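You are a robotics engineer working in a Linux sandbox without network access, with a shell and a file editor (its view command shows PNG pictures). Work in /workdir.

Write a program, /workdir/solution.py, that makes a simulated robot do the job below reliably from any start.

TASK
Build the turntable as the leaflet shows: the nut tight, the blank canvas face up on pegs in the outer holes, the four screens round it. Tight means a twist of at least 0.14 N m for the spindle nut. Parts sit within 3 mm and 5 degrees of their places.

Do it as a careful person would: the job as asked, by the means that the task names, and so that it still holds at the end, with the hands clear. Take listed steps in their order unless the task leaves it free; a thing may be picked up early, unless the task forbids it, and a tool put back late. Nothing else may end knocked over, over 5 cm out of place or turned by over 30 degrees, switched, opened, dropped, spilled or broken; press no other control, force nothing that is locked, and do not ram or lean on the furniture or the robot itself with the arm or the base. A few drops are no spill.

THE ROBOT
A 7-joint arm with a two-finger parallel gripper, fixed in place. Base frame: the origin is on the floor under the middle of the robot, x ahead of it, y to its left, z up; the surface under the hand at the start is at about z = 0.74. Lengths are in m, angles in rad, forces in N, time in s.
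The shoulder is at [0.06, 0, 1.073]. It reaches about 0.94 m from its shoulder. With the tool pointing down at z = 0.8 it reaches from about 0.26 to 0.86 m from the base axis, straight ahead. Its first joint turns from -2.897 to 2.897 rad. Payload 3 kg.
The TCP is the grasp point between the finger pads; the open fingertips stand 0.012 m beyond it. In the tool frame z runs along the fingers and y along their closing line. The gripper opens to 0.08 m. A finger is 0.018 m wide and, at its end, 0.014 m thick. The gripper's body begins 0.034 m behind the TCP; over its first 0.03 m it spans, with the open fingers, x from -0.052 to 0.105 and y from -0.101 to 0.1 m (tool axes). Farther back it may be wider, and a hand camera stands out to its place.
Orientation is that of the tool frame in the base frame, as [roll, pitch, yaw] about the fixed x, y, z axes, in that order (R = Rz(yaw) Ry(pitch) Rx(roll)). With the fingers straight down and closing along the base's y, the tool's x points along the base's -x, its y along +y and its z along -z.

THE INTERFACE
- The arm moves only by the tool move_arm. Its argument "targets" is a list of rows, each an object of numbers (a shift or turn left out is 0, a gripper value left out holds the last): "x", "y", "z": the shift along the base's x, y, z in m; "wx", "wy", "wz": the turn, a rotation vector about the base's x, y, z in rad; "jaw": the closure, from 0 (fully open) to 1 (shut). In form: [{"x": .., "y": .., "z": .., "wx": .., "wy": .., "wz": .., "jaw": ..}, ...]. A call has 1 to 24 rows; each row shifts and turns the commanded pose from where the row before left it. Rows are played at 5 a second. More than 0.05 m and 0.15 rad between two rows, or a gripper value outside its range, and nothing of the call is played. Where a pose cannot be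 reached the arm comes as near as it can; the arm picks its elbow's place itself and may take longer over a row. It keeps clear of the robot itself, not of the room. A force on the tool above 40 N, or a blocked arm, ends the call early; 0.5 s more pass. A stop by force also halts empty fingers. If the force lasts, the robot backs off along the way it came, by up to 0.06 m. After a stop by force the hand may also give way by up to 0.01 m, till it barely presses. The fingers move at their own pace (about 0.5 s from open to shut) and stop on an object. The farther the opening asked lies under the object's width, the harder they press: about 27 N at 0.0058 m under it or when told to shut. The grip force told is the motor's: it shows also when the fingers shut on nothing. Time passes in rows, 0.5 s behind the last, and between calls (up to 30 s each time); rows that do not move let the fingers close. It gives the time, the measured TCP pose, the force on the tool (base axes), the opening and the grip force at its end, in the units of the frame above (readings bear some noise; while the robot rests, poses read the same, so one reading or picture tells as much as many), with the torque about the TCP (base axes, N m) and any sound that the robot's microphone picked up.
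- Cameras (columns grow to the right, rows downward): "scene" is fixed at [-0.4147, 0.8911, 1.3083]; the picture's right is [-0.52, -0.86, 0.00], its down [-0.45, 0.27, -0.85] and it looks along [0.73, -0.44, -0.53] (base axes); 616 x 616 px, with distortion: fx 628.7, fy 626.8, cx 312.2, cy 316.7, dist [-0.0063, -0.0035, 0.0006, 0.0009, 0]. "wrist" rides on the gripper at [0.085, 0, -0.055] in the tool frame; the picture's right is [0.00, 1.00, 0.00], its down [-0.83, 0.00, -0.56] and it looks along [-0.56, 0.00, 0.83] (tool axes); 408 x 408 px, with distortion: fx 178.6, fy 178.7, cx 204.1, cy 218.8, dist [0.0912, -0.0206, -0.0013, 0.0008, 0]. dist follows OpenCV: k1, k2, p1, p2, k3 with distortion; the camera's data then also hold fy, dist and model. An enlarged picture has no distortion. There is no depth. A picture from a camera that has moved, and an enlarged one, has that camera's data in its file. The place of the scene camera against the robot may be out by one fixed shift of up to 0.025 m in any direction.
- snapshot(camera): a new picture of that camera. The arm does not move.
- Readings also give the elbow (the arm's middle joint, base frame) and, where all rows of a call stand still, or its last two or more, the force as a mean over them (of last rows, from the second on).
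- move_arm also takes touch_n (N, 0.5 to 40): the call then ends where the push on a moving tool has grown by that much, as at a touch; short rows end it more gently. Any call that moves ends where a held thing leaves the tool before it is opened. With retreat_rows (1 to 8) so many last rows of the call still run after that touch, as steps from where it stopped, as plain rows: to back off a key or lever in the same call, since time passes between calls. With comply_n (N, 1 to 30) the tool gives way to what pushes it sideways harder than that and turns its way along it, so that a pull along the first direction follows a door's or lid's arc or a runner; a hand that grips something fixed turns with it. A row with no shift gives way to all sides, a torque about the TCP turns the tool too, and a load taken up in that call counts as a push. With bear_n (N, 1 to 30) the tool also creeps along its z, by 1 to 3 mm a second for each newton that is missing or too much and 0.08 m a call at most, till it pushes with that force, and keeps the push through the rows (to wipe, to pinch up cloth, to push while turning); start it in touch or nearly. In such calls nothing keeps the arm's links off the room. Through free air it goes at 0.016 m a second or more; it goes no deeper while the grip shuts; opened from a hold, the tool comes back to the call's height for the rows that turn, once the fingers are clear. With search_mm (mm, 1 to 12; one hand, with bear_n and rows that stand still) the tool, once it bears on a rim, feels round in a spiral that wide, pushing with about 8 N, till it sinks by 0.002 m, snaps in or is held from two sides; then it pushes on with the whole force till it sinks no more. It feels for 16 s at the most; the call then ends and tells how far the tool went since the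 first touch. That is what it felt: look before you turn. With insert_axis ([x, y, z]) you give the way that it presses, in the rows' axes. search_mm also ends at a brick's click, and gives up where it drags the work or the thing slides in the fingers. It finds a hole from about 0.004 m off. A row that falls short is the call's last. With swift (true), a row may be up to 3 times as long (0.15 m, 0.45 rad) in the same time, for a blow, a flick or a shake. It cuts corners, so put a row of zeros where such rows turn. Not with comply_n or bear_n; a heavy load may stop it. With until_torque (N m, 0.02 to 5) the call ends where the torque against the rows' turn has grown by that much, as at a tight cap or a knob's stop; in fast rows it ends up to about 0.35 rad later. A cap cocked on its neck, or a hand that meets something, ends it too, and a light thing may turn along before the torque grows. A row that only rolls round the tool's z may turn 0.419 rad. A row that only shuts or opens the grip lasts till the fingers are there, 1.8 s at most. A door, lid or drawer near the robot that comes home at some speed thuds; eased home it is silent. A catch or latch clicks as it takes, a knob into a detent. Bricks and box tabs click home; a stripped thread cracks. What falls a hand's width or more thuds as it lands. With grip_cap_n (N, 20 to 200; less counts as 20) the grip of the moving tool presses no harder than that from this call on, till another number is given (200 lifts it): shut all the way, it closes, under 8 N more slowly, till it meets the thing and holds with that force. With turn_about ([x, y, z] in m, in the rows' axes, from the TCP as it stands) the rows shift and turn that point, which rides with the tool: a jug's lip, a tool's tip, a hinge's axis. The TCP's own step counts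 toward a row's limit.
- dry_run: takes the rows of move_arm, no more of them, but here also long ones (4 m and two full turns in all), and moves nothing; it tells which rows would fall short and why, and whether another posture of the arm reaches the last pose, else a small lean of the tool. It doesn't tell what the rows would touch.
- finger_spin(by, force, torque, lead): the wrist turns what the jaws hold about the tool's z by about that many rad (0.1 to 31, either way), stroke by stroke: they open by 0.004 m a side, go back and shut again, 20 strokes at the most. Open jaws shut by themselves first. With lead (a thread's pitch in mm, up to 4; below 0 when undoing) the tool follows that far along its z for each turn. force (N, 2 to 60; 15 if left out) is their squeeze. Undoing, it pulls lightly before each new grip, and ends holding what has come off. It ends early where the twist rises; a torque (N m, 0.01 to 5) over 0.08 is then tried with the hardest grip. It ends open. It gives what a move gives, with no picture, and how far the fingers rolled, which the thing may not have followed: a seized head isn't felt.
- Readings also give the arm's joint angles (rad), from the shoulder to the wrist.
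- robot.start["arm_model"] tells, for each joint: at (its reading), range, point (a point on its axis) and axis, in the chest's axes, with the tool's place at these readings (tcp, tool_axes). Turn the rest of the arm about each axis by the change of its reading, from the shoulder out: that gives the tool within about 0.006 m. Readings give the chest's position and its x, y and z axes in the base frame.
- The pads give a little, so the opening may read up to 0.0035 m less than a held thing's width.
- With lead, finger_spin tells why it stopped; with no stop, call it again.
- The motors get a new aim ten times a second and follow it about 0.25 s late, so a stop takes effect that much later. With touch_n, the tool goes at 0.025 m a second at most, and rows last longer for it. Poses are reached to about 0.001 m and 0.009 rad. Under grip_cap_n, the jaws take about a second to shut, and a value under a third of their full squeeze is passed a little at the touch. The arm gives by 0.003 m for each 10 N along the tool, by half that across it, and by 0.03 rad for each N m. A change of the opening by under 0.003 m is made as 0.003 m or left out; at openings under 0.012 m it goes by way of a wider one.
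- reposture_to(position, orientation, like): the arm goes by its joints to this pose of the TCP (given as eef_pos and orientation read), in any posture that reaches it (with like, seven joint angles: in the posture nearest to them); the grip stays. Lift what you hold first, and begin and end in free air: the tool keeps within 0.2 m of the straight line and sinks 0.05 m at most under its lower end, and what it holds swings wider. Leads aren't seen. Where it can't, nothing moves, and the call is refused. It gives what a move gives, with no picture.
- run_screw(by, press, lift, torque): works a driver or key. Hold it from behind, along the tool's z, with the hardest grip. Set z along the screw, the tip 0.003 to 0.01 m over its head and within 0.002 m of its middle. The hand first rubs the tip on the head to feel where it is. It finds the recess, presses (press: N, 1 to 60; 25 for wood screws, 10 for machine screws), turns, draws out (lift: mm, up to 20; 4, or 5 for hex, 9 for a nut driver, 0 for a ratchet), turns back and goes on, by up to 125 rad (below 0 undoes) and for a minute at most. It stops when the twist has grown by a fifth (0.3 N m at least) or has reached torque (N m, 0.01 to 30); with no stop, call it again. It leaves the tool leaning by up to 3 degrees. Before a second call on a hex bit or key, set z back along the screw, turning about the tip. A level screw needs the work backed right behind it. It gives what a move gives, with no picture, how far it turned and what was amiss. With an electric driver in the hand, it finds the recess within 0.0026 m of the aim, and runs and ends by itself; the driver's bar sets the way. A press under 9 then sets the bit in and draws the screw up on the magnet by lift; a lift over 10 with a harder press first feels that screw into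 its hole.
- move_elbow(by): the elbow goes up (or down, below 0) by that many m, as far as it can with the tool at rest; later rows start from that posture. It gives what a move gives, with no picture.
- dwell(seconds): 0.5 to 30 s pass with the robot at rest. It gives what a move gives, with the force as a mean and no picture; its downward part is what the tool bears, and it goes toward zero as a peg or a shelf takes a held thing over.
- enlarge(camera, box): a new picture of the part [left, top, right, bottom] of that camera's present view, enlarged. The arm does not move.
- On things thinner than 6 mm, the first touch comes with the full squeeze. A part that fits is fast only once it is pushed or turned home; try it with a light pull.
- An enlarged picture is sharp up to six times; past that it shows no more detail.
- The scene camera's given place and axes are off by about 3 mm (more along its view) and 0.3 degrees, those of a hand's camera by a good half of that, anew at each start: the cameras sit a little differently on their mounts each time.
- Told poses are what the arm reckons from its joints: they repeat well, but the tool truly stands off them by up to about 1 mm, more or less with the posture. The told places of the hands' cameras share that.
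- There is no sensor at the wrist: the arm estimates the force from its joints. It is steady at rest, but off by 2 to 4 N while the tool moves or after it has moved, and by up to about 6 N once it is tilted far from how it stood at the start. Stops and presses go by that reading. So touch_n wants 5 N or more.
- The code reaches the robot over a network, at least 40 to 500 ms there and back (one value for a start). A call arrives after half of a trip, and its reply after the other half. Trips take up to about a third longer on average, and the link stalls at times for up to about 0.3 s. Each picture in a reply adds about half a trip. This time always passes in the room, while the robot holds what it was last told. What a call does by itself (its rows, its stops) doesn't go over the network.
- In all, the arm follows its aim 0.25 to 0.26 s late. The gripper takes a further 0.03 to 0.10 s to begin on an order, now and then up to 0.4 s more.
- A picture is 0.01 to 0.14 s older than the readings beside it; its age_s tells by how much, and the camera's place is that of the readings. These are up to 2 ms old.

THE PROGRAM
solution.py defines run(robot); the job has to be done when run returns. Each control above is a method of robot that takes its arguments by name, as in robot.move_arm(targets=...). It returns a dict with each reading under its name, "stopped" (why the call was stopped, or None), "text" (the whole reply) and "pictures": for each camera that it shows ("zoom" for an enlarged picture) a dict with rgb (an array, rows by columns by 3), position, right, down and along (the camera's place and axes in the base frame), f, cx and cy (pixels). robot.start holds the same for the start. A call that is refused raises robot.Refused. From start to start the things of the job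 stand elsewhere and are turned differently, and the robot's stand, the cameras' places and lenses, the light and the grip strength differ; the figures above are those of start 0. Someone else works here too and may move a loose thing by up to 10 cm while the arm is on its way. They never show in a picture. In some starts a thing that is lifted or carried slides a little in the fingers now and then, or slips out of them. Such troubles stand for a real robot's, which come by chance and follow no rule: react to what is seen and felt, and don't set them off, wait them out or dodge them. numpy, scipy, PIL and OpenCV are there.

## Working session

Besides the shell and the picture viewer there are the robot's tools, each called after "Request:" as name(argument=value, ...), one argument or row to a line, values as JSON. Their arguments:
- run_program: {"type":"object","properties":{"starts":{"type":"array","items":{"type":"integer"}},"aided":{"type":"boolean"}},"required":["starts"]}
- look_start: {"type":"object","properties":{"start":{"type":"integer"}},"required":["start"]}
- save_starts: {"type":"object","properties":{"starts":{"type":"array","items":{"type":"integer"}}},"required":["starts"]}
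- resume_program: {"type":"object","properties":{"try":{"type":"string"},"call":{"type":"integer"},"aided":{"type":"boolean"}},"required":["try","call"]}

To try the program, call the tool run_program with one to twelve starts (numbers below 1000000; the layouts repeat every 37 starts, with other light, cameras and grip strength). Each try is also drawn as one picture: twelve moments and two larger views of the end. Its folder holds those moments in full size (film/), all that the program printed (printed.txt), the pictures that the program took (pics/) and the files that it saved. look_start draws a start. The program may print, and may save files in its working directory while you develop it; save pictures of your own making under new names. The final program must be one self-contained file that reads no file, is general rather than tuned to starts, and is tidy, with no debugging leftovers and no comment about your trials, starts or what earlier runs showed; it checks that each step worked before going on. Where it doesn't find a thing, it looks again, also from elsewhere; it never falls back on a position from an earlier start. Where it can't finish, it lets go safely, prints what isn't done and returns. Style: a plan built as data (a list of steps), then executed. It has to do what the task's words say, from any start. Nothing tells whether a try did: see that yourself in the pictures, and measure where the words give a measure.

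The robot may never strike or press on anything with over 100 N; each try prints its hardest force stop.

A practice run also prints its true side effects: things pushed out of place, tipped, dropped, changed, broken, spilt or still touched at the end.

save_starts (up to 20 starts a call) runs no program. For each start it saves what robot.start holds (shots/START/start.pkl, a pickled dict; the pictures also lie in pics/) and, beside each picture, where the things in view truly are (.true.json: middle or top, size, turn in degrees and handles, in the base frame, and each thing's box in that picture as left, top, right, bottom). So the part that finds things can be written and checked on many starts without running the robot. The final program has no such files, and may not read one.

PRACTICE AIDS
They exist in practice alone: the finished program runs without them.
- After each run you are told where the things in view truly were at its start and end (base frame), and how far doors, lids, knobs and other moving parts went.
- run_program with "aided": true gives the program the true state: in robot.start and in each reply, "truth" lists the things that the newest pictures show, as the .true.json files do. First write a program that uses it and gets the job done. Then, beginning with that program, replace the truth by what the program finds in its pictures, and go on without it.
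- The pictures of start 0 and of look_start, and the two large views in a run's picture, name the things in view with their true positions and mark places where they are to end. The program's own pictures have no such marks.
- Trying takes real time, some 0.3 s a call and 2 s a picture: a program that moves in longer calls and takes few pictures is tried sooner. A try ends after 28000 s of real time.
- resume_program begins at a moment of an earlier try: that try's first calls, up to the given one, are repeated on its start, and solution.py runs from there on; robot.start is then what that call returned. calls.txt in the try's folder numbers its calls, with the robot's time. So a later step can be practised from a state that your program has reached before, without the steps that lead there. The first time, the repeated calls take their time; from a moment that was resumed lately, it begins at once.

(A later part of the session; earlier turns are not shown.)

```bash
cd /workdir && cat src/d_finding.py src/e_arm.py
```

```text
# ---------------------------------------------------------------- finding things

# Ranges of purpleness, warmth and brightness (logarithms), all counted from the table's.
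COLOURS = {
    "table": ((-0.09, 0.06), (-0.15, 0.3), (-0.8, 0.5)),
    "white": ((0.07, 0.35), (-0.25, 0.15), (0.03, 3)),
    "paper": ((0.09, 0.35), (-0.15, 0.25), (-0.3, 3)),
    "glass": ((0.04, 0.2), (-0.4, 0.1), (-0.7, 0.0)),
    "grey": ((0.14, 0.45), (-0.3, 0.05), (-1.5, -0.25)),
    "black": ((0.05, 0.5), (-0.25, 0.3), (-5, -0.6)),
    "blue": ((0.1, 1.2), (-3, -0.5), (-3, 1)),
    "wood": ((-0.15, 0.35), (0.45, 1.15), (-2.5, 0.1)),
    "yellow": ((-4, -0.15), (0.7, 5), (-1.2, 1)),
    "brass": ((-3, -0.1), (0.3, 3), (-2, 1)),
    "orange": ((0.1, 0.9), (1.0, 3), (-2, 1)),
    "red": ((0.6, 3), (0.6, 3), (-3, 1)),
}
LYING = turn(y=np.pi / 2)


@dataclass(eq=False)
class Kind:
    """What a thing looks like: period is the turn that leaves it looking the same, 0 if it is round."""
    shape: Shape
    colour: str
    period: float
    level: float
    foot: float = 0.0


KINDS = {
    "base": Kind(BASE, "grey", np.pi / 2, 14 * MM),
    "canvas": Kind(CANVAS, "white", np.pi / 2, 17 * MM, 50 * MM),
    "leaflet": Kind(LEAFLET, "paper", 2 * np.pi, 0.0),
    "holder": Kind(HOLDER, "wood", np.pi, 10 * MM),
    "rack": Kind(FULL_RACK, "glass", np.pi, 50 * MM, 6 * MM),
    "screen": Kind(SCREEN, "glass", np.pi, 50 * MM, 6 * MM),
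    "yellow arm": Kind(YELLOW, "yellow", np.pi, 12 * MM),
    "orange arm": Kind(ORANGE, "orange", np.pi, 12 * MM),
    "hub": Kind(HUB, "blue", np.pi / 2, 14 * MM),
    "slide ring": Kind(RING, "white", 0, 10 * MM),
    "nut": Kind(NUT, "red", 0, 12 * MM),
    "collar": Kind(COLLAR, "brass", 0, 7 * MM),
    "peg": Kind(PEG, "black", 0, -3 * MM, 23 * MM),
}


def family(name):
    return name.rstrip(" 1234")


def kind_of(name):
    return KINDS[family(name)]


def lies(thing):
    return abs(thing.pose[2, 2]) < 0.6


def distance(thing, point):
    return np.linalg.norm(carry(thing.pose, thing.shape.skin) - point, axis=1).min()


def leeway(thing):
    """How far a thing that rests on something may be off."""
    height, tilt = (3 * MM, 0.1) if thing.astray else (0.5 * MM, 0)
    return np.r_[5 * MM, 5 * MM, height, tilt, tilt, 0.1 * bool(kind_of(thing.name).period or lies(thing))]


def fit_resting(thing, pictures, spread, others, **options):
    """Fits a thing that keeps its height unless it is astray."""
    before = thing.pose
    share = fit(thing, pictures, spread, others, turn(z=yaw_of(before)), **options)
    if not thing.astray:
        thing.pose = moved_to(thing.pose, at(beneath(thing.pose, before)))
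    return share


def resting_poses(kind, place, known):
    """The ways in which a thing may rest at a place."""
    if any(t.shape is BASE and np.abs(carry(inv(t.pose), at(place))[:2]).max() < 0.14 for t in known):
        place = shift(z=14 * MM) @ place
    if kind.shape is HUB:
        return [place @ turn(z=yaw) for yaw in np.arange(0, kind.period, 6 * DEG)]
    if kind.shape is not PEG:
        return [place]
    for holder in (t for t in known if t.shape is HOLDER):
        for hole in carry(holder.pose, HOLDER_HOLES):
            if np.linalg.norm((hole - at(place))[:2]) < 14 * MM:
                return [shift(*hole + 10 * MM * UP)]
    return [place, *[place @ flat(0, 0, -11 * MM, yaw) @ LYING for yaw in np.arange(0, np.pi, np.pi / 10)]]


def propped(shape, pose, ground, steps):
    """The pose raised, and tilted in ever finer steps, to lie as low as the ground lets it."""
    points, middle = shape.skin[::1 + len(shape.skin) // 500], shape.skin.mean(0)
    for step in steps:
        pivot = shift(*carry(pose, middle))
        poses = [pivot @ turn(x, y) @ inv(pivot) @ pose for x, y in grid(*[np.arange(-3, 4) * step] * 2)]
        lifts = [(ground(skin) - skin[:, 2]).max() for skin in (carry(T, points) for T in poses)]
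        pose = shift(z=min(lifts)) @ poses[np.argmin(lifts)]
    return pose


def fallen_poses(kind, place, ground):
    """The ways in which a thing may lie at a place after a fall."""
    poses = [] if kind.shape is PEG else [propped(kind.shape, pose, ground, np.array([12, 4, 1.3]) * DEG)
                                          for pose in resting_poses(kind, place, [])]
    if kind.shape in (PEG, RING, COLLAR):
        centred = shift(z=-kind.shape.corners[:, 2].mean())
        poses += [propped(kind.shape, place @ turn(z=yaw) @ LYING @ centred, ground, [0])
                  for yaw in np.arange(0, np.pi, np.pi / 10)]
    return poses


def search_steps(thing, pictures, within, blur):
    pixel = min((np.linalg.norm(at(thing.pose) - p.eye) / p.f for p in pictures), default=1)
    return np.linspace(-within, within, 2 * min(int(within / (pixel * blur)) + 1, 20) + 1)


def snap(thing, pictures, others=(), within=6 * MM, turning=0.0, blur=2.0):
    """Moves the thing over the table to where its outline meets most edges."""
    steps = search_steps(thing, pictures, within, blur)
    x, y, yaw = grid(steps, steps, np.linspace(-turning, turning, 7 if turning else 1)).T
    moves, frame = np.c_[x, y, 0 * x, 0 * x, 0 * x, yaw], shift(*at(thing.pose))
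    scores = scan(thing, pictures, moves, frame, others, blur)
    thing.pose = frame @ twist(moves[scores.argmax()]) @ inv(frame) @ thing.pose
    return scores.max()


def agreement(thing, picture):
    """How much of the thing's outline lies right on edges; a short outline counts for little."""
    points, normals = outline(thing, picture, spacing=2)
    if not len(points):
        return 0.0
    offsets, weights = edge_offsets(picture, points, normals, 3)
    return (weights * np.exp(-1.5 * offsets ** 2)).sum() / (len(points) + 200)


def find_in_hand(thing, picture):
    """Moves a held thing to where it has slid between the pads; returns the share of edges that agree."""
    pads, expected, guesses = picture.tool @ shift(z=3 * MM), thing.pose, []
    moves = grid(search_steps(thing, [picture], 10 * MM, 3), (-0.4 * MM, 0, 0.4 * MM), np.arange(-3, 4) * MM, 0, 0, 0)

    def likelihood(pose):
        slide = untwist(inv(pads) @ pose @ inv(expected) @ pads)
        pinched = (np.abs(carry(inv(pads) @ pose, thing.shape.skin)[:, ::2]) < 12 * MM).all(1).any()
        return pinched * max(1 - 0.4 * abs(slide[4]) - 4 * np.linalg.norm(slide[:3]), 0)

    for depth, angle in grid(np.arange(-12, 25, 6) * MM, np.arange(-24, 25, 3) * DEG):
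        guess = Thing(thing.name, thing.shape, pads @ shift(z=depth) @ turn(y=angle) @ inv(pads) @ expected)
        scores = scan(guess, [picture], moves, pads, blur=2.5)
        guess.pose = pads @ twist(moves[scores.argmax()]) @ inv(pads) @ guess.pose
        guesses.append((scores.max() * likelihood(guess.pose), guess))
    spread = np.array([20 * MM, MM, 20 * MM, 0.02, 0.3, 0.15 if thing.shape is HUB else 0.02])
    share = fit(thing, [picture], np.r_[[0.3 * MM] * 3, [0.002] * 3], axes=pads, reaches=(3, 2, 2))
    results = [(1.06 * agreement(thing, picture), share, thing.pose)]
    for _, guess in sorted(guesses, key=lambda entry: -entry[0])[:14]:
        share = fit(guess, [picture], spread, axes=pads, reaches=(6, 5, 4, 3, 2, 2))
        results.append((agreement(guess, picture) * likelihood(guess.pose), share, guess.pose))
    merit, share, thing.pose = max(results, key=lambda result: result[0])
    return share * (merit > 0)


def turn_cone_right(peg, pictures, others=()):
    """A peg's cone is black and its pin bright; turns it end for end if it was taken the other way."""
    ends = []
    for end in (1, -1):
        points = carry(peg.pose, grid((-1.5, 0, 1.5), (-1.5, 0, 1.5), (13 * end, 15 * end, 17 * end)) * MM)
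        body = Thing("body", PEG_BODY, peg.pose)
        shades = [sample(p.rgb, p.project(points)[None])[0, p.sees(points, [body, *others]), 1]
                  / sample(p.rgb, p.project(carry(peg.pose, PEG_BODY.skin * 0.7))[None])[0, :, 1].mean() for p in pictures]
        ends.append(np.mean(np.r_[np.concatenate(shades), [1.5] * 4]))
    if ends[0] > ends[1]:
        peg.pose = peg.pose @ turn(x=np.pi)


def fill(mask, pixels, value=1):
    cv2.fillConvexPoly(mask, cv2.convexHull(np.int32(np.clip(pixels, -1e5, 1e5) * 16)), value, shift=4)


class Survey:
    """Pictures of the table from above, and the search for things in them."""
    CELL, CORNER, SIZE = 3 * MM, np.array([-0.4, -0.8]), (480, 630)

    def __init__(self, pictures):
        mix = np.float32([(1, 1, 0), (-2, 0, 1), (1, -1, 0)])
        shades = [np.log(cv2.GaussianBlur(p.rgb, (0, 0), 0.8) + 3) @ mix for p in pictures]
        pixels = np.concatenate([cv2.blur(shade, (5, 5))[::8, ::8].reshape(-1, 3) for shade in shades])
        low, high = np.percentile(pixels[:, 0], (3, 13))
        table = np.median(pixels[(pixels[:, 0] > low) & (pixels[:, 0] < high)], axis=0)
        self.shades = {}
        for picture, shade in zip(pictures, shades):
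            bare = (np.abs(shade[..., :2] - table[:2]) < (0.05, 0.2)).all(2)
            if bare.mean() > 0.03:
                self.shades[picture] = shade - np.float32([*table[:2], np.median(shade[bare, 2])])
        bare = cv2.morphologyEx(np.uint8(self.plan_view("table", TABLE) > 0.5), cv2.MORPH_OPEN, np.ones((7, 7)))
        if not bare.any():
            raise Trouble("the table is not in sight")
        self.table = np.zeros(self.SIZE, np.uint8)
        fill(self.table, cv2.findNonZero(bare))

    @staticmethod
    def likeness(shade, colour):
        low, high = np.float32(COLOURS[colour]).T
        a, b, c = cv2.split(np.clip(np.minimum(shade - low, high - shade) * np.float32([25, 10, 7]) + 0.5, 0, 1))
        return a * b * c

    def plan_view(self, colour, z, known=()):
        """How well each cell of the level z has the colour, where no known thing covers it."""
        total = np.zeros((*self.SIZE, 2), np.float32)
        for picture, shade in self.shades.items():
            lens = np.array([(picture.f, 0, picture.centre[0]), (0, picture.f, picture.centre[1]), (0, 0, 1)])
            cells = np.transpose([(0, self.CELL, 0), (self.CELL, 0, 0), np.r_[self.CORNER, z] - picture.eye])
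            free = np.ones(shade.shape[:2], np.float32)
            for thing in known:
                for solid in thing.shape.solids:
                    fill(free, picture.project(carry(thing.pose, solid)), 0)
            free = cv2.erode(free, np.ones((5, 5)))
            total += cv2.warpPerspective(cv2.blur(np.dstack([self.likeness(shade, colour) * free, free]), (3, 3)),
                                         lens @ picture.camera[:3, :3].T @ cells, self.SIZE[::-1],
                                         flags=cv2.INTER_LINEAR | cv2.WARP_INVERSE_MAP)
        return total[..., 0] / np.maximum(total[..., 1], 0.8)

    def cells(self, points):
        return tuple(np.clip(np.int32((points[:, :2] - self.CORNER) / self.CELL + 0.5), 0, np.subtract(self.SIZE, 1)).T)

    def heights(self, things):
        """The height of the top of the things over each cell."""
        heights = np.full(self.SIZE, TABLE)
        solids = [carry(t.pose, solid) for t in things for solid in t.shape.solids]
        for solid in sorted(solids, key=lambda solid: solid[:, 2].max()):
            fill(heights, (solid[:, 1::-1] - self.CORNER[::-1]) / self.CELL, solid[:, 2].max())
        return heights

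    def places(self, kind, known, rise=0.0):
        """The poses at which the kind's colour fills its footprint best, if it lies so much above the table."""
        view = self.plan_view(kind.colour, TABLE + rise + kind.foot + kind.level, known)
        half = int(np.linalg.norm(kind.shape.corners[:, :2], axis=1).max() / self.CELL) + 4
        yaws, scores = np.arange(0, kind.period or 1e-3, 5 * DEG), []
        if kind.shape is LEAFLET:
            yaws = np.arange(-135, 46, 5) * DEG
        for yaw in yaws:
            inside = np.zeros((2 * half + 1, 2 * half + 1), np.float32)
            fill(inside, carry(turn(z=yaw), kind.shape.corners)[:, 1::-1] / self.CELL + half)
            around = cv2.dilate(inside, np.ones((7, 7))) - inside
            scores.append(cv2.filter2D(view, -1, inside / inside.sum() - 0.6 * around / around.sum()))
        best, poses = np.max(scores, axis=0) * self.table, []
        while len(poses) < 3 and best.max() > 0.08:
            i, j = np.unravel_index(best.argmax(), best.shape)
            yaw = yaws[np.argmax([score[i, j] for score in scores])]
            poses.append(flat(*self.CORNER + self.CELL * np.array([i, j]), TABLE + kind.foot, yaw))
            cv2.circle(best, (int(j), int(i)), max(6, half // 2), 0, -1)
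        return poses

    def showing(self, thing):
        points = carry(thing.pose, thing.shape.skin[::7])
        return [p for p in self.shades if p.holds(p.project(points)).mean() > 0.1]

    def colour_share(self, thing, colour, others):
        """The share of the thing's visible skin that has the colour."""
        points, shares = carry(thing.pose, thing.shape.skin[::1 + len(thing.shape.skin) // 600]), [[0.0] * 10]
        for picture in self.showing(thing):
            likeness = self.likeness(sample(self.shades[picture], picture.project(points)[None]), colour)[0]
            shares.append(likeness[picture.sees(points, [thing, *others], hand=False)])
        return np.concatenate(shares).mean()

    def settle(self, guesses, known):
        """The one of the guesses for a place that fits the pictures best, and how well it does."""
        kind, pictures = kind_of(guesses[0].name), self.showing(guesses[0])
        near = [t for t in known if distance(t, at(guesses[0].pose)) < 0.1]
        if kind.shape in (LEAFLET, FULL_RACK):
            snap(guesses[0], pictures, near, 40 * MM, 9 * DEG, blur=4)
        scores = [snap(thing, pictures, near, 9 * MM, 3 * DEG * (len(guesses) == 1)) for thing in guesses]
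        results = []
        for k in np.argsort(scores)[::-1][:3]:
            thing = guesses[k]
            share = fit_resting(thing, pictures, leeway(thing), near, reaches=(4, 3, 2, 2))
            if kind.shape is PEG and lies(thing):
                turn_cone_right(thing, pictures, near)
            merit = share * self.colour_share(thing, kind.colour, near) ** 0.5
            results.append((merit * (0.88 if thing.astray else 1), thing))
        return max(results, key=lambda result: result[0])

    def find(self, name, known, seats=()):
        """The thing of that name, apart from the known ones, or None.

        With seats, it was on its way to one of them and may have fallen on top of other things.
        """
        kind = kind_of(name)
        covering = [t for t in known if t.shape is not (HOLDER if kind.shape is PEG else BASE)]
        groups = [[Thing(name, kind.shape, pose) for pose in resting_poses(kind, place, known)]
                  for place in self.places(kind, covering)]
        if seats:
            heights = self.heights([t for t in known if t.shape is not SPINDLE])
            covering = [t for t in known if t.shape not in (BASE, SPINDLE, HOLDER, RING, HUB, YELLOW, ORANGE, COLLAR)]
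            groups += [[Thing(name, kind.shape, seat)] for seat in seats]
            groups += [[Thing(name, kind.shape, pose, True)
                        for pose in fallen_poses(kind, place, lambda points: heights[self.cells(points)])]
                       for rise in (10 * MM, 30 * MM, 54 * MM) for place in self.places(kind, covering, rise)]
        results = [(merit, thing) for merit, thing in (self.settle(guesses, known) for guesses in groups) if not any(
            t.shape is thing.shape and np.linalg.norm(at(t.pose) - at(thing.pose)) < 18 * MM for t in known)]
        merit, thing = max(results, key=lambda result: result[0], default=(0, None))
        return thing if merit > 0.15 else None

    def free_spots(self, things, shoulder):
        """Places on the table within easy reach, those with most room round them first."""
        free = self.table * (self.heights(things) == TABLE)
        room = np.minimum(cv2.distanceTransform(free, cv2.DIST_L2, 5) * self.CELL, 0.12).ravel()
        points = self.CORNER + self.CELL * grid(*map(np.arange, self.SIZE))
        radius = np.linalg.norm(points - shoulder[:2], axis=1)
        room *= (radius > 0.33) & (radius < 0.72)
        while room.max() > 0.035:
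            yield points[room.argmax()]
            room[np.linalg.norm(points - points[room.argmax()], axis=1) < 0.06] = 0

    def on_table(self, points):
        return cv2.erode(self.table, np.ones((9, 9)))[self.cells(points)].all()


# ---------------------------------------------------------------- the arm

class Chain:
    """The arm's kinematics, for many postures at a time."""

    def __init__(self, start):
        model, chest = start["arm_model"], from_axes(*start["chest axes"], start["chest position"])
        self.zero, (self.low, self.high) = np.array(model["at"]), np.transpose(model["range"])
        self.points, self.axes = carry(chest, model["point"]), unit(model["axis"] @ chest[:3, :3].T)
        self.home = chest @ from_axes(*model["tool_axes"], model["tcp"])
        self.skew = np.array([np.cross(np.eye(3), axis) for axis in self.axes])
        self.shoulder = self.points[0]

    def forward(self, q):
        """The tool's poses, and a point and the axis of each joint."""
        angle = (np.atleast_2d(q) - self.zero)[..., None, None]
        links = np.tile(np.eye(4), (len(angle), 7, 1, 1))
        links[..., :3, :3] += np.sin(angle) * self.skew + (1 - np.cos(angle)) * (self.skew @ self.skew)
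        links[..., :3, 3] = self.points - (links[..., :3, :3] @ self.points[..., None])[..., 0]
        for k in range(1, 7):
            links[:, k] = links[:, k - 1] @ links[:, k]
        points = (links[..., :3, :3] @ self.points[..., None])[..., 0] + links[..., :3, 3]
        return links[:, -1] @ self.home, points, (links[..., :3, :3] @ self.axes[..., None])[..., 0]

    def strain(self, q):
        """Grows near the joints' limits, with the arm stretched and with the elbow swung out."""
        off = (2 * q - self.low - self.high) / (self.high - self.low)
        return (off ** 8).sum(-1) * 2 + 0.25 * q[..., 2] ** 2 + 3 * np.maximum(0.95 - q[..., 3], 0) ** 2

    def solve(self, targets, seeds, rounds=40, relax=True):
        """Postures that reach the targets, found from the seeds; rows of NaN where there is none."""
        q = np.array(seeds, float, ndmin=2)
        targets = np.broadcast_to(targets, (len(q), 4, 4))
        for k in range(rounds):
            tool, points, axes = self.forward(q)
            wrong = Rotation.from_matrix(targets[:, :3, :3] @ tool[:, :3, :3].transpose(0, 2, 1)).as_rotvec()
            error = np.c_[targets[:, :3, 3] - tool[:, :3, 3], 0.3 * wrong]
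            ways = np.concatenate([np.cross(axes, tool[:, None, :3, 3] - points), 0.3 * axes], 2)
            back = ways @ np.linalg.inv(ways.transpose(0, 2, 1) @ ways + 2e-4 * np.eye(6))
            step = (back @ error[..., None])[..., 0]
            if relax and k < rounds - 8:
                ease = np.clip((self.strain(q)[:, None] - self.strain(q[:, None] + 0.01 * np.eye(7))) * 25, -0.2, 0.2)
                step += ease - (back @ (ease[:, None] @ ways).transpose(0, 2, 1))[..., 0]
            step *= np.minimum(1, 0.4 / (np.abs(step).max(1, keepdims=True) + 1e-9))
            q = np.clip(q + step, self.low + 0.07, self.high - 0.07)
        q[(np.linalg.norm(error, axis=1) > 0.5 * MM) | (q[:, 3] < 0.6)] = np.nan
        return q

    def postures(self, target, near):
        """The different postures that reach the target, the easiest first."""
        wrist = carry(target, (0, 0, -0.2)) - self.shoulder
        facing = np.arctan2(wrist[1], wrist[0])
        seeds = [(facing, 0.3, 0, 1.9, roll, 1.3, spin) for roll in (-1.6, 0, 1.6) for spin in (-2.9, -0.8, 1.3)]
        q = self.solve(target, [near, *seeds])
        q = q[~np.isnan(q[:, 0]) & (np.abs(q[:, 2]) < 1.3)]
        q = q[np.argsort(self.strain(q) + 0.03 * np.abs(q - near).sum(1))]
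        return [a for k, a in enumerate(q) if all(np.abs(a - b).max() > 0.6 for b in q[:k])]


def tool_pose(reply):
    T = shift(*reply["eef_pos"])
    T[:3, :3] = Rotation.from_euler("xyz", reply["orientation"]).as_matrix()
    return T


def row(a, b, share=1.0):
    """The row that leads a share of the way from pose a to pose b."""
    step = share * np.r_[at(b) - at(a), untwist(b @ inv(a))[3:]]
    return dict(zip(("x", "y", "z", "wx", "wy", "wz"), step.tolist()))


def closure(opening):
    return float(np.clip(1 - opening / 0.08, 0, 1))


class Arm:
    """Moves and pictures; every move starts from the measured pose."""

    def __init__(self, robot):
        self.robot, self.chain, self.reply = robot, Chain(robot.start), robot.start
        self.tool = tool_pose(robot.start)
        self.lens = robot.snapshot(camera="wrist")["pictures"]["wrist"]
        self.mount, self.error = inv(self.tool) @ camera_pose(self.lens), np.eye(4)

    @property
    def joints(self):
        return np.array(self.reply["joint angles"])

    @property
    def width(self):
        return self.reply["width"]

    def note(self, reply):
        self.reply, self.tool = reply, tool_pose(reply)
        return reply["stopped"]

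    def play(self, rows, **options):
        """Plays rows; tells why they were cut short, if they were."""
        for first in range(0, len(rows), 24):
            stopped = self.note(self.robot.move_arm(targets=rows[first:first + 24], **options))
            if stopped:
                return stopped
        return None

    def rows(self, poses, speed):
        """Rows that lead from the present pose through the poses, in straight lines."""
        rows = []
        for a, b in zip([self.tool, *poses], poses):
            length = max(np.linalg.norm(at(b) - at(a)), np.linalg.norm(untwist(b @ inv(a))[3:]) / 3)
            count = 1 + int(length * 5 / speed)
            rows += [row(a, b, 1 / count)] * count
        return rows

    def move(self, *poses, speed=0.12, **options):
        return self.play([*self.rows(poses, speed), {}], **options)

    def follow(self, way, **options):
        """Moves through (pose, opening) pairs that lie close together, with the jaws in step."""
        poses = [self.tool, *[pose for pose, _ in way]]
        rows = [{**row(a, b), "jaw": closure(opening)} for a, (b, opening) in zip(poses, way)]
        stopped = self.play([*rows, {}], **options)
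        if stopped:
            raise Trouble("the hand was " + stopped)

    def go(self, target, within=3 * MM, **options):
        """Moves through free air to the target, and takes out what the joints' friction leaves."""
        for _ in range(5):
            off = untwist(inv(self.tool) @ target)
            if np.linalg.norm(off[:3]) < within and np.linalg.norm(off[3:]) < 0.003 + 6 * within:
                return
            slight = np.linalg.norm(off[:3]) < 1.5 * MM and np.linalg.norm(off[3:]) < 0.015
            stopped = self.move(self.tool @ twist(0.6 * off) if slight else target, **options)
            if stopped:
                raise Trouble("the hand was " + stopped)
        if np.linalg.norm(at(self.tool) - at(target)) > max(within, 4 * MM):
            raise Trouble("the hand does not get to its place")

    def swing(self, posture):
        """Goes to the posture along a straight line in the joints' space."""
        start = self.joints
        for share in np.linspace(0, 1, 2 + int(np.abs(posture - start).max() / 1.2))[1:]:
            q = start + share * (posture - start)
            T = self.chain.forward(q)[0][0]
            try:
                stopped = self.note(self.robot.reposture_to(
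                    position=at(T).tolist(), orientation=Rotation.from_matrix(T[:3, :3]).as_euler("xyz").tolist(),
                    like=q.tolist()))
            except self.robot.Refused:
                between = self.chain.forward(np.linspace(self.joints, q, 9)[1:])[0]
                stopped = self.move(*between, speed=0.2)
            if stopped:
                raise Trouble("the arm was " + stopped)

    def jaws(self, opening, **options):
        self.play([{"jaw": closure(opening)}] * 2, **options)

    def crop(self, middle, size):
        """An enlarged picture of a square of the wrist camera's view."""
        full = len(self.lens["rgb"])
        size = int(np.clip(size, full / 6, full))
        left, top = np.clip(np.subtract(middle, size / 2), 0, full - size).astype(int).tolist()
        reply = self.robot.enlarge(camera="wrist", box=[left, top, left + size, top + size])
        picture = Picture(reply["pictures"]["zoom"], self.mount, self.width, self.error)
        self.tool = picture.tool
        return picture

    def picture(self, points, margin=8 * MM):
        """A picture, enlarged as far as it still shows the points."""
        local = carry(inv(self.tool @ self.error @ self.mount), (np.reshape(points, (-1, 1, 3))
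                      + margin * np.r_[np.eye(3), -np.eye(3)]).reshape(-1, 3))
        rays = np.clip(local[:, :2] / np.maximum(local[:, 2:], 1e-3), -1.3, 1.3)
        squared = (rays ** 2).sum(1, keepdims=True)
        bend = 1 + self.lens["dist"][0] * squared + self.lens["dist"][1] * squared ** 2
        pixels = np.clip(self.lens["f"] * rays * bend + (self.lens["cx"], self.lens["cy"]), 0, len(self.lens["rgb"]))
        return self.crop((pixels.min(0) + pixels.max(0)) / 2, np.ptp(pixels, axis=0).max())

    def finger_pictures(self):
        pictures = []
        for opening in (0.03, 0.08):
            self.jaws(opening)
            self.play([{}])
            pictures += [self.picture(carry(self.tool, (0, side * (opening / 2 + 0.006), 0.002)), 0.02) for side in (-1, 1)]
        return pictures

    def tiles(self):
        """Enlarged pictures that together show all in front of the fingers."""
        third = len(self.lens["rgb"]) / 3
        return [self.crop(middle, third) for middle in grid((0.5, 1.5, 2.5), (0.5, 1.4)) * third]
```

```bash
cd /workdir && cat src/f_planning.py src/g_handling.py
```

```text
# ---------------------------------------------------------------- planning

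# Boxes round the hand in the tool's frame, mirrored in y; those of a finger count from its pad.
JAW = np.array([[(-9.5, 9.5), (0, 14.5), (-6, 12)], [(-9.5, 9.5), (7, 20), (-12.5, -7)],
                [(-10.5, 10.5), (10, 27), (-34, -12.5)]]) * MM
BODY = np.array([[(-33, 33), (0, 103), (-128, -33)], [(-53, -32), (0, 20), (-82, -34)],
                 [(32, 60), (0, 14), (-128, -62)], [(60, 117), (0, 22), (-97, -54)],
                 [(82, 103), (0, 22), (-60, -44)]]) * MM
RISE = np.outer((0, 6, 14, 26, 45, 70), UP) * MM
HOVER = 0.1


@dataclass(eq=False)
class Grip:
    """The tool's pose in a thing's frame, the jaws' openings on it and round it, and its drawback."""
    pose: np.ndarray
    width: float
    opening: float
    cost: float = 0.0


@dataclass(eq=False)
class Stance:
    """One way for the arm to hold a thing at a pose; posture is that above it."""
    cost: float
    pose: np.ndarray
    posture: np.ndarray
    goal: int


def low_grip(lean, x=0.0, clear=2 * MM):
    """The tool's pose with the lowest corner of its pads just clear of a thing's underside."""
    height = clear + 12 * MM * np.cos(lean) + 9.5 * MM * abs(np.sin(lean))
    return pointing_down((x - 3 * MM * np.sin(lean), 0, height), 0, lean)


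def peg_grip(lean):
    """Keeps the pads clear of the arm when the peg is seated, and of the table when it lies."""
    c, s = abs(np.cos(lean)), abs(np.sin(lean))
    aside = 12 * s + 9.5 * c - 10 if s > 0.6 else 3 * s
    return pointing_down(np.array([-np.sign(lean) * aside, 0, 12 * c + 9.5 * s - 7.3]) * MM, 0, lean)


def screen_grip(lean, past):
    """Off the middle of the top edge, so far that the camera looks down past the screen's end."""
    return pointing_down(np.array([101 * np.cos(33 * DEG - lean) - 116 - past, 0, 95]) * MM, 0, lean)


def grips_for(thing):
    leans = np.array([0, 12, -12, 22, -22, 32, -42]) * DEG
    if thing.shape is PEG:
        leans = np.r_[leans, np.array([45, 50, -62, -68, 70, 90, -90]) * DEG]
        poses = [(peg_grip(a), abs(a) * 2) for a in leans]
    elif thing.shape in (YELLOW, ORANGE):
        poses = [(low_grip(a, x * MM), abs(a) * 3 + abs(x + 30) / 60) for a in leans for x in (-42, 42, -66, 66)]
    elif thing.shape is HUB:
        poses = [(turn(z=yaw * DEG) @ low_grip(a, clear=7 * MM), abs(a) * 3) for a in leans for yaw in range(0, 90, 15)]
    elif thing.shape is SCREEN:
        grips = [Grip(screen_grip(a * DEG, past), 3 * MM, 15 * MM, abs(a) / 15 + past / 12)
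                 for a in (0, 8, -8, 16, -16) for past in (15, 35, 55)]
        return sorted(grips, key=lambda grip: grip.cost)
    else:
        poses = [(low_grip(a, clear=(3 if thing.shape is NUT else 2) * MM), abs(a) * 3) for a in leans]
    width = np.ptp(thing.shape.corners[:, 1])
    grips = [Grip(pose, width, width + room * MM, cost + extra) for pose, cost in poses for room, extra in ((12, 0), (6, 1.2))]
    return sorted(grips, key=lambda grip: grip.cost)


def turns_of(thing):
    """The turns about its own axis that leave a thing as it is."""
    period = kind_of(thing.name).period
    return [turn(z=yaw) for yaw in np.arange(0, 2 * np.pi - 0.01, period or 15 * DEG)]


class Room:
    """What the arm has to keep clear of."""

    def __init__(self, chain, things):
        self.chain = chain
        self.cloud = np.concatenate([np.zeros((1, 3)), *[carry(t.pose, t.shape.skin) for t in things]])
        self.tree = cKDTree(self.cloud)

    def hand_gaps(self, tools, width, opening, sweep=RISE):
        """For each pose, the gaps of the hand's boxes to things and to the table, while it sweeps."""
        boxes = np.r_[JAW + np.array([(0, 0), (width / 2, opening / 2), (0, 0)]), BODY]
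        corners = np.concatenate([grid(x, (-y[1], y[1]), z) for x, y, z in boxes])
        low, high = np.float32(boxes).transpose(2, 0, 1)[:, :, :, None]
        gaps = []
        for tool in tools:
            lowest = carry(tool, corners)[:, 2].reshape(len(boxes), -1).min(1) - TABLE
            near = self.cloud[self.tree.query_ball_point(carry(tool, (0.02, 0, -0.06)), 0.16)] if lowest.min() > 0 else []
            local = np.float32(carry(inv(tool), (np.reshape(near, (-1, 1, 3)) - sweep).reshape(-1, 3)))
            local[:, 1] = np.abs(local[:, 1])
            local = local[(local[:, 2] < 0.03) & ((local[:, 2] < -0.015) | (np.abs(local[:, 0]) < 0.03))].T.copy()
            outside = np.maximum(np.maximum(low - local, local - high), 0)
            gap = np.sqrt((outside ** 2).sum(1).min(1, initial=1))
            gaps.append(np.minimum(gap, np.where((lowest > MM) & (np.arange(len(boxes)) == 0), 1, lowest)))
        return np.array(gaps)

    def link_gaps(self, postures):
        """For each posture, the gap that wrist and forearm leave."""
        tools, points, _ = self.chain.forward(postures)
        line = np.stack([*[tools[:, :3, 3] - back * tools[:, :3, 2] for back in (0.14, 0.22)], points[:, 5], points[:, 3]], 1)
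        balls = np.concatenate([line[:, :-1] + s * np.diff(line, axis=1) for s in np.arange(0, 1, 0.2)], 1)
        return (np.minimum(self.tree.query(balls)[0], balls[..., 2] - TABLE) - np.tile((50, 60, 65), 5) * MM).min(1)

    def passes(self, postures, opening, load):
        """Whether the arm can go through the postures with its load (points in the tool's frame)."""
        tools = self.chain.forward(postures)[0]
        points = np.concatenate([carry(tool, load) for tool in tools])
        gaps = (self.tree.query(points)[0], points[:, 2] - TABLE, self.link_gaps(postures),
                self.hand_gaps(tools, 0, opening, RISE[:1]))
        return min(gap.min(initial=1) for gap in gaps) > 18 * MM

    def reach(self, tools, near):
        """What it costs to pass through the poses, and the posture at the first of them."""
        for q in self.chain.postures(tools[-1], near):
            way = self.chain.solve(np.array(tools), [q] * len(tools), relax=False)
            if not np.isnan(way).any() and np.abs(way - q).max() < 0.9 and self.link_gaps(way).min() > 5 * MM:
                return self.chain.strain(way).max() + 0.1 * np.abs(way[0] - near).sum(), way[0]
        return np.inf, None

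    def stance(self, goals, turns, grip, near, sweep=RISE, limit=np.inf):
        """The best way to hold a thing at one of the goals, if one costs less than the limit."""
        poses = [goal @ T for goal in goals for T in turns]
        tools = np.array([pose @ grip.pose for pose in poses])
        costs = crowding(self.hand_gaps(tools, grip.width, grip.opening, sweep)) + 30 * tools[:, 2, 1] ** 2
        best = None
        for k in np.argsort(costs, kind="stable"):
            if costs[k] < limit:
                cost, posture = self.reach([shift(z=HOVER) @ tools[k], tools[k]], near)
                if costs[k] + cost < limit:
                    best, limit = Stance(costs[k] + cost, poses[k], posture, k // len(turns)), costs[k] + cost - 0.25
        return best

    def way_out(self, thing):
        """The slide that frees a thing from under a neighbour before it is lifted."""
        if thing.shape is SCREEN or thing.astray:
            return np.zeros(3)
        skin = carry(thing.pose, thing.shape.skin)
        above = cKDTree(self.cloud[self.cloud[:, 2] > skin[:, 2].min() + 2 * MM])
        slides = [np.zeros(3)] + [carry(turn(z=a * DEG), (far * MM, 0, 0)) for far in (5, 10, 15) for a in range(0, 360, 30)]
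        gaps = np.array([above.query(skin + slide + RISE[:, None], distance_upper_bound=6 * MM)[0].min() for slide in slides])
        merit = np.minimum(gaps, 6 * MM) - np.linalg.norm(slides, axis=1) / 4 - (gaps < 3 * MM)
        return slides[merit.argmax() if gaps[0] < 3 * MM <= gaps.max() else 0]

    def transfer(self, thing, goals, near, grips=None):
        """The best grip for taking a thing to one of the goals, with the stances at both ends."""
        turns, best, limit = turns_of(thing), None, 30.0
        sweep = np.r_[RISE, RISE + self.way_out(thing)]
        sweep = np.unique(sweep, axis=0)
        for grip in grips or grips_for(thing):
            if grip.cost < limit:
                take = self.stance([thing.pose], turns, grip, near, sweep, limit - grip.cost)
                put = take and self.stance(goals, turns, grip, take.posture, RISE, limit - grip.cost - take.cost)
                if put:
                    best, limit = (grip, take, put), grip.cost + take.cost + put.cost - 0.5
        return best


def crowding(gaps):
    """A cost for each row of gaps: 0 where there is room, infinite where the hand does not fit."""
    return np.where(gaps.min(-1) < 1.2 * MM, np.inf, (np.maximum(0, 1 - gaps / (9 * MM)) ** 3 * 6).sum(-1))


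# ---------------------------------------------------------------- looking, taking and putting

FINE = 0.55 * MM
PEGS = [f"peg {k}" for k in (1, 2, 3, 4)]
SCREENS = [f"screen {k}" for k in (1, 2, 3, 4)]
PARTS = ["yellow arm", "orange arm", "hub", "slide ring", "nut", "collar", *PEGS]


@dataclass
class Load:
    """What the hand holds: the grip as last seen, and where the thing was taken from."""
    thing: Thing
    grip: Grip
    source: np.ndarray


def corners(thing):
    return carry(thing.pose, thing.shape.corners)


def extent(thing):
    """What a close picture takes in: a screen's near end, and so much round the nut that its lobes blur."""
    if thing.shape is SCREEN:
        return carry(thing.pose, np.minimum(SCREEN.corners, (-0.03, 1, 1)))
    return carry(thing.pose, thing.shape.corners * ((3.2, 3.2, 1) if thing.shape is NUT else 1))


def differ(a, b, period, within=8 * MM):
    """Whether two poses of a thing differ by more than a survey can tell."""
    turned = abs(wrap(yaw_of(a) - yaw_of(b), period)) if period else np.linalg.norm(a[:3, 2] - b[:3, 2])
    return np.linalg.norm(at(a) - at(b)) > within or turned > 8 * DEG


class Worker:
    """Knows where things are, and moves them."""

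    def __init__(self, robot):
        self.arm = Arm(robot)
        self.things, self.mounted = {}, []
        self.load = self.survey = None
        self.errand = "", []

    def holds(self):
        """Whether the fingers are still kept apart by the load."""
        width = self.load.grip.width
        return self.arm.width > max(width - 6 * MM, width / 3)

    def others(self, *apart):
        return [t for t in self.things.values() if t not in (*apart, self.load and self.load.thing)]

    def picture(self, points, margin=8 * MM):
        """A picture of the points that knows what the load hides."""
        picture = self.arm.picture(points, margin)
        if self.load:
            picture.held = [Thing("load", self.load.thing.shape, picture.tool @ inv(self.load.grip.pose))]
        return picture

    def around(self, thing, within=0.12):
        return [t for t in self.others(thing) if t.shape is not SCREEN and distance(t, at(thing.pose)) < within]

    def room(self, *apart):
        return Room(self.arm.chain, self.others(*apart))

    def turning(self):
        return [name for name in self.mounted if name not in ("base", "spindle", "nut", *SCREENS)]

    def group_of(self, thing):
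        """The names of the things that go along with a thing."""
        racked = [name for name in SCREENS if name in self.things and name not in self.mounted]
        groups = self.turning(), self.mounted, ["canvas", "stand"]
        return next((group for group in groups if thing.name in group), [thing.name, *racked * (thing.shape is RACK)])

    def shift_all(self, names, change):
        for name in names:
            self.things[name].pose = change @ self.things[name].pose

    def travel(self, posture):
        """Goes to a posture, as low as the things on the way allow."""
        arm, load = self.arm, self.load
        room = self.room()
        points = carry(inv(load.grip.pose), load.thing.shape.skin[::5]) if load else np.zeros((1, 3))
        points = np.r_[points, points + (0, 0, 15 * MM)]
        ends = np.array([arm.joints, posture])
        tools, raised = arm.chain.forward(ends)[0], ends
        for level in tools[:, 2, 3].min() + np.arange(0, 0.3, 0.03):
            higher = arm.chain.solve(np.array([shift(z=max(level - T[2, 3], 0)) @ T for T in tools]), raised, relax=False)
            raised = np.where(np.isnan(higher), raised, higher)
            if room.passes(np.linspace(*raised, 4 + int(np.ptp(raised, axis=0).max() * 12)), arm.width, points):
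                break
        else:
            raise Trouble("there is no free way for the arm")
        arm.go(moved_to(arm.tool, at(arm.tool) + at(arm.chain.forward(raised[0])[0][0]) - at(tools[0])))
        arm.swing(raised[1])
        arm.go(tools[1], 10 * MM)

    def visit(self, *tools):
        """Goes to the easiest of the tool's poses."""
        room = self.room()
        free = [T for T, gaps in zip(tools, room.hand_gaps(tools, 0, 0.08)) if gaps.min() > 20 * MM]
        cost, posture = min((room.reach([T], self.arm.joints) for T in free), key=lambda r: r[0], default=(0, None))
        if posture is None:
            raise Trouble("the hand cannot get to where it would look from")
        self.travel(posture)
        self.arm.play([{}])

    def look_down(self, height=0.2):
        """Brings the hand over the middle of the turntable."""
        base = self.things["base"].pose
        self.visit(*[base @ turn(z=k * np.pi / 2) @ pointing_down((0.02, 0, height), 0) for k in range(4)])

    def look_over_table(self, offset=0.0):
        """Finds the base and all that is not yet mounted; offset turns the views to look from elsewhere."""
        pictures, azimuths = [], np.array([95, 52, 9, -34]) * DEG + offset
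        for azimuth in azimuths[::1 if self.arm.joints[0] > 0.5 else -1]:
            above = moved_to(flat(0, 0, 0, azimuth), (*self.arm.chain.shoulder[:2], TABLE + 0.455))
            self.visit(pointing_down(carry(above, (0.45, 0, 0)), azimuth))
            pictures += self.arm.tiles()
        self.survey = Survey(pictures)
        self.find_turntable()
        self.find_parts()

    def find_turntable(self):
        base = self.survey.find("base", [])
        if base is None:
            raise Trouble("the base is not found")
        if not self.mounted:
            self.things.update(base=base, spindle=Thing("spindle", SPINDLE, base.pose))
            self.mounted = ["base", "spindle"]
        before = self.things["base"].pose
        if differ(base.pose, before, np.pi / 2):
            yaw = yaw_of(before) + wrap(yaw_of(base.pose) - yaw_of(before), np.pi / 2)
            self.shift_all(self.mounted, flat(*at(base.pose), yaw) @ inv(before))
        cross = carry(base.pose, box((-70, 70), (-70, 70), (54,)))
        self.follow_turn(max(self.survey.showing(base), key=lambda picture: picture.sees(cross).sum()), 180)

    def find_parts(self):
        """The part of the errand is looked for last, as it may have fallen on the others."""
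        before, (wanted, seats) = list(self.things.values()), self.errand
        names = [name for name in ("leaflet", "holder") if name not in self.things] + ["rack"] * (SCREENS[0] not in self.things)
        names += [name for name in ("canvas", *PARTS) if name not in self.mounted]
        names.sort(key=lambda name: (family(name) == wanted, list(KINDS).index(family(name))))
        self.things = {name: t for name, t in self.things.items() if name not in names}
        for name in names:
            thing = self.survey.find(name, self.others(), seats if name == names[-1] and family(name) == wanted else ())
            if thing:
                same = [t for t in before if t.shape is thing.shape and t.astray == thing.astray
                        and not differ(t.pose, thing.pose, kind_of(name).period, 6 * MM)]
                self.things[name] = replace([*same, thing][0], name=name)
        if "canvas" in self.things and "stand" not in self.things:
            self.things["stand"] = Thing("stand", STAND, self.stand_pose())

    def stand_pose(self):
        """The stand under the canvas has its long side across the way from the base."""
        canvas = self.things["canvas"].pose
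        x, y, _ = carry(inv(canvas), at(self.things["base"].pose))
        return canvas @ turn(z=np.pi / 2 * (abs(x) > abs(y)))

    def locate(self, thing, pictures, spread, within=0.0, least=0.3):
        """Measures a thing in close pictures, after a search within so far round it."""
        trial, others = replace(thing), self.around(thing)
        if within:
            snap(trial, pictures[-1:], others, within, 3 * DEG * (spread[5] > 0.05), blur=3.5)
        if fit_resting(trial, pictures, spread, others) < least:
            raise Trouble(f"the {thing.name} is not where it was")
        self.shift_all(self.group_of(thing), trial.pose @ inv(thing.pose))

    def follow_turn(self, picture, span=42):
        """The cross spins freely: finds how far it has turned since it was last seen, up to span degrees."""
        axle, names, results = self.things["spindle"].pose, self.turning(), []
        steps = np.linspace(-2 * MM, 2 * MM, 7)
        moves = grid(steps, steps, 0, 0, 0, np.linspace(-3, 3, 13) * DEG)
        for angle in np.arange(-span, span + 1, 6) * DEG:
            change = axle @ turn(z=angle) @ inv(axle)
            parts = [replace(self.things[name], pose=change @ self.things[name].pose) for name in names]
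            scores = sum(scan(part, [picture], moves, axle, parts, 3) for part in parts if part.shape not in (RING, COLLAR))
            if np.any(scores):
                results.append((scores.max() * (0.87 - 0.02 * abs(angle) if angle else 1), angle + moves[scores.argmax(), 5]))
        self.shift_all(names, axle @ turn(z=max(results, default=(0, 0))[1]) @ inv(axle))

    def check_neighbours(self, thing):
        """Makes sure that the loose things round a thing still lie where they were seen."""
        near = [t for t in self.around(thing, 0.17) if t.name in PARTS and t.name not in self.mounted]
        picture = near and self.arm.picture(np.concatenate([corners(t) for t in near]))
        for other in near:
            points, _ = outline(other, picture, self.around(other))
            if len(points) > max(25, 0.6 * len(outline(other, picture, hand=False)[0])):
                self.locate(other, [picture], leeway(other), 6 * MM, least=0.22)

    def approach(self, thing, grip, stance):
        """Looks at the thing closely, or at the rack for a screen, and brings the open fingers round it."""
        arm, pictures = self.arm, []
        thing.pose, guide = stance.pose, self.things["rack"] if thing.shape is SCREEN else thing
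        arm.jaws(grip.opening)
        self.travel(stance.posture)
        self.check_neighbours(thing)
        for height, within in ((HOVER, 8 * MM), (0.045, 2 * MM)):
            arm.go(shift(z=height) @ thing.pose @ grip.pose, 10 * MM)
            pictures.append(arm.picture(extent(guide), 4 * MM + within))
            self.locate(guide, pictures, leeway(guide), within)
        if thing.shape is PEG and lies(thing):
            turn_cone_right(thing, pictures, self.around(thing))
            if thing.pose[:3, 2] @ stance.pose[:3, 2] < 0:
                raise Trouble("the peg lies the other way round")
        tool = thing.pose @ grip.pose
        if self.room(thing).hand_gaps([tool], grip.width, grip.opening).min() < 0.3 * MM:
            raise Trouble(f"there is no room for the fingers at the {thing.name}")
        arm.go(shift(z=np.ptp(corners(thing)[:, 2]).clip(0.015, 0.03)) @ tool, FINE)
        arm.go(tool, FINE, speed=0.03, touch_n=8)

    def take(self, thing, grip, stance):
        """Grips a thing and lifts it."""
        self.approach(thing, grip, stance)
        arm, slide = self.arm, self.room(thing).way_out(thing)
        arm.jaws(0, grip_cap_n=40)
        if not max(grip.width - 5 * MM, grip.width / 3) < arm.width < grip.width + 2 * MM:
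            raise Trouble(f"the fingers did not get the {thing.name}")
        along_pads = untwist(inv(thing.pose @ grip.pose) @ arm.tool) * (1, 0, 1, 0, 1, 0)
        self.load = Load(thing, replace(grip, pose=grip.pose @ twist(along_pads)), thing.pose)
        if slide.any():
            arm.go(shift(*slide + 0.7 * MM * UP) @ arm.tool, MM, speed=0.02, touch_n=10)
        lifted, rest = shift(z=0.03) @ arm.tool, shift(*slide) @ thing.pose
        arm.move(lifted, speed=0.05)
        if self.see_load() > 7 * MM and self.let_down(rest):
            raise Trouble(f"the {thing.name} slid in the fingers")
        arm.go(lifted, speed=0.05)

    def let_down(self, rest):
        """Lowers the load as it hangs, and lets go if it gets down to the level of its rest."""
        load = self.load
        hanging, shape = self.arm.tool @ inv(load.grip.pose), load.thing.shape
        height = carry(hanging, shape.corners)[:, 2].min() - carry(rest, shape.corners)[:, 2].min()
        if self.lower(shift(z=-height) @ hanging, force=6) > 7 * MM:
            return False
        self.release(beneath(hanging, rest))
        return True

    def see_load(self):
        """Measures how the load sits in the fingers; returns how far it has slid."""
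        arm, thing, grip = self.arm, self.load.thing, self.load.grip
        if not self.holds():
            raise Trouble(f"the {thing.name} has left the fingers")
        shape = slab(arm.width + 0.25 * MM) if thing.shape is CANVAS else thing.shape
        thing = Thing(thing.name, shape, arm.tool @ inv(grip.pose))
        picture = arm.picture(extent(thing))
        thing.pose = picture.tool @ inv(grip.pose)
        if find_in_hand(thing, picture) < 0.25:
            raise Trouble(f"the {thing.name} is not seen in the fingers")
        before, grip.pose = grip.pose, inv(thing.pose) @ picture.tool
        return np.linalg.norm(at(grip.pose) - at(before))

    def bring(self, stance, entry, aim=None, aside=0.0):
        """Carries the load to just above its entry into a seat; returns the seat's pose.

        aim measures the seat in the pictures so far and returns its pose. A load that would hide
        the seat waits so far aside for the first of them.
        """
        arm, load, seat, pictures = self.arm, self.load, stance.pose, []
        self.travel(stance.posture)
        for height, offset in ((entry + 0.04, aside), (entry + 0.01, 0)):
            arm.go(shift(z=height) @ seat @ load.grip.pose @ shift(y=offset), MM)
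            self.see_load()
            seat = aim(pictures) if aim else seat
        if self.room().hand_gaps([seat @ load.grip.pose], load.grip.width, load.grip.opening).min() < 0.1 * MM:
            raise Trouble(f"the {load.thing.name} has slid too far in the fingers")
        arm.go(shift(z=entry + 3 * MM) @ seat @ load.grip.pose, FINE)
        return seat

    def lower(self, seat, beyond=2.5 * MM, force=7):
        """Lowers the load till it touches; returns how far above the seat that is."""
        arm, grip = self.arm, self.load.grip
        stopped = arm.move(shift(z=-beyond) @ seat @ grip.pose, speed=0.02, touch_n=force)
        if not self.holds():
            raise Trouble("the hand was " + str(stopped))
        return (arm.tool @ inv(grip.pose))[2, 3] - seat[2, 3]

    def release(self, rest):
        """Opens the fingers, at first only just, and backs off upward; rest is where the thing should then be."""
        arm, load = self.arm, self.load
        if load.thing.shape is not SCREEN:
            arm.jaws(load.grip.width + 2.5 * MM)
        arm.jaws(load.grip.opening)
        load.thing.pose, self.load = rest, None
        arm.go(shift(z=0.02) @ arm.tool, speed=0.05)
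        arm.go(shift(z=0.035) @ arm.tool)

    def set_down(self, stance):
        """Puts the load on the table."""
        seat = self.bring(stance, 0.02)
        self.lower(seat, force=6)
        self.load.thing.astray = False
        self.release(seat)

    def put_back(self):
        """Lowers the load by feel where it came from."""
        arm, load = self.arm, self.load
        stance = self.room().stance([load.source], turns_of(load.thing), load.grip, arm.joints)
        seat = stance.pose if stance else shift(z=3 * MM) @ load.source
        self.visit(shift(z=HOVER) @ seat @ load.grip.pose)
        arm.go(shift(z=0.04) @ seat @ load.grip.pose, FINE)
        self.lower(seat, force=6)
        self.release(seat)

    def move_aside(self, thing, suits):
        """Lays a thing on a free spot from which it can go on, as told by suits."""
        room, pose = self.room(thing), turn(z=yaw_of(thing.pose))
        if thing.shape is PEG and lies(thing):
            pose = turn(z=np.arctan2(thing.pose[1, 2], thing.pose[0, 2])) @ LYING
        level = TABLE - carry(pose, thing.shape.corners)[:, 2].min()
        yaws = np.arange(0, 2 * np.pi, np.pi / 4) if lies(thing) or thing.shape in (YELLOW, ORANGE) else [0]
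        for spot in itertools.islice(self.survey.free_spots(self.others(thing), self.arm.chain.shoulder), 6):
            for yaw in sorted(yaws, key=lambda yaw: abs(wrap(yaw))):
                goal = moved_to(turn(z=yaw) @ pose, (*spot, level))
                laid = Thing(thing.name, thing.shape, goal)
                skin = carry(goal, thing.shape.skin)
                if room.tree.query(skin)[0].min() > 15 * MM and self.survey.on_table(skin) and suits(laid):
                    plan = room.transfer(thing, [goal], self.arm.joints)
                    if plan:
                        self.take(thing, *plan[:2])
                        self.set_down(plan[2])
                        return True
        return False

    def stance_at(self, goals, thing, grip):
        stance = self.room(thing).stance(goals, turns_of(thing), grip, self.arm.joints)
        if not stance:
            raise Trouble(f"there is no way for the hand with the {thing.name}")
        return stance

    def fetch(self, thing, goals, grips=None):
        """Takes a thing so that it can go to one of the goals; returns the stance there."""
        def plan_for(candidate, *apart):
            return self.room(thing, *apart).transfer(candidate, goals, self.arm.joints, grips)

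        if self.load:
            return self.stance_at(goals, thing, self.load.grip)
        for _ in range(3):
            plan = plan_for(thing)
            if plan:
                self.take(thing, *plan[:2])
                return plan[2]
            loose = [t for t in self.around(thing) if t.name in PARTS and t.name not in self.mounted]
            loose.sort(key=lambda t: distance(t, at(thing.pose)))
            can_take = self.room(thing).transfer(thing, [thing.pose], self.arm.joints)
            if not (can_take and self.move_aside(thing, plan_for)
                    or any(self.move_aside(other, lambda laid: distance(laid, at(thing.pose)) > 0.08) for other in loose)):
                break
        raise Trouble(f"there is no way to take the {thing.name}")
```

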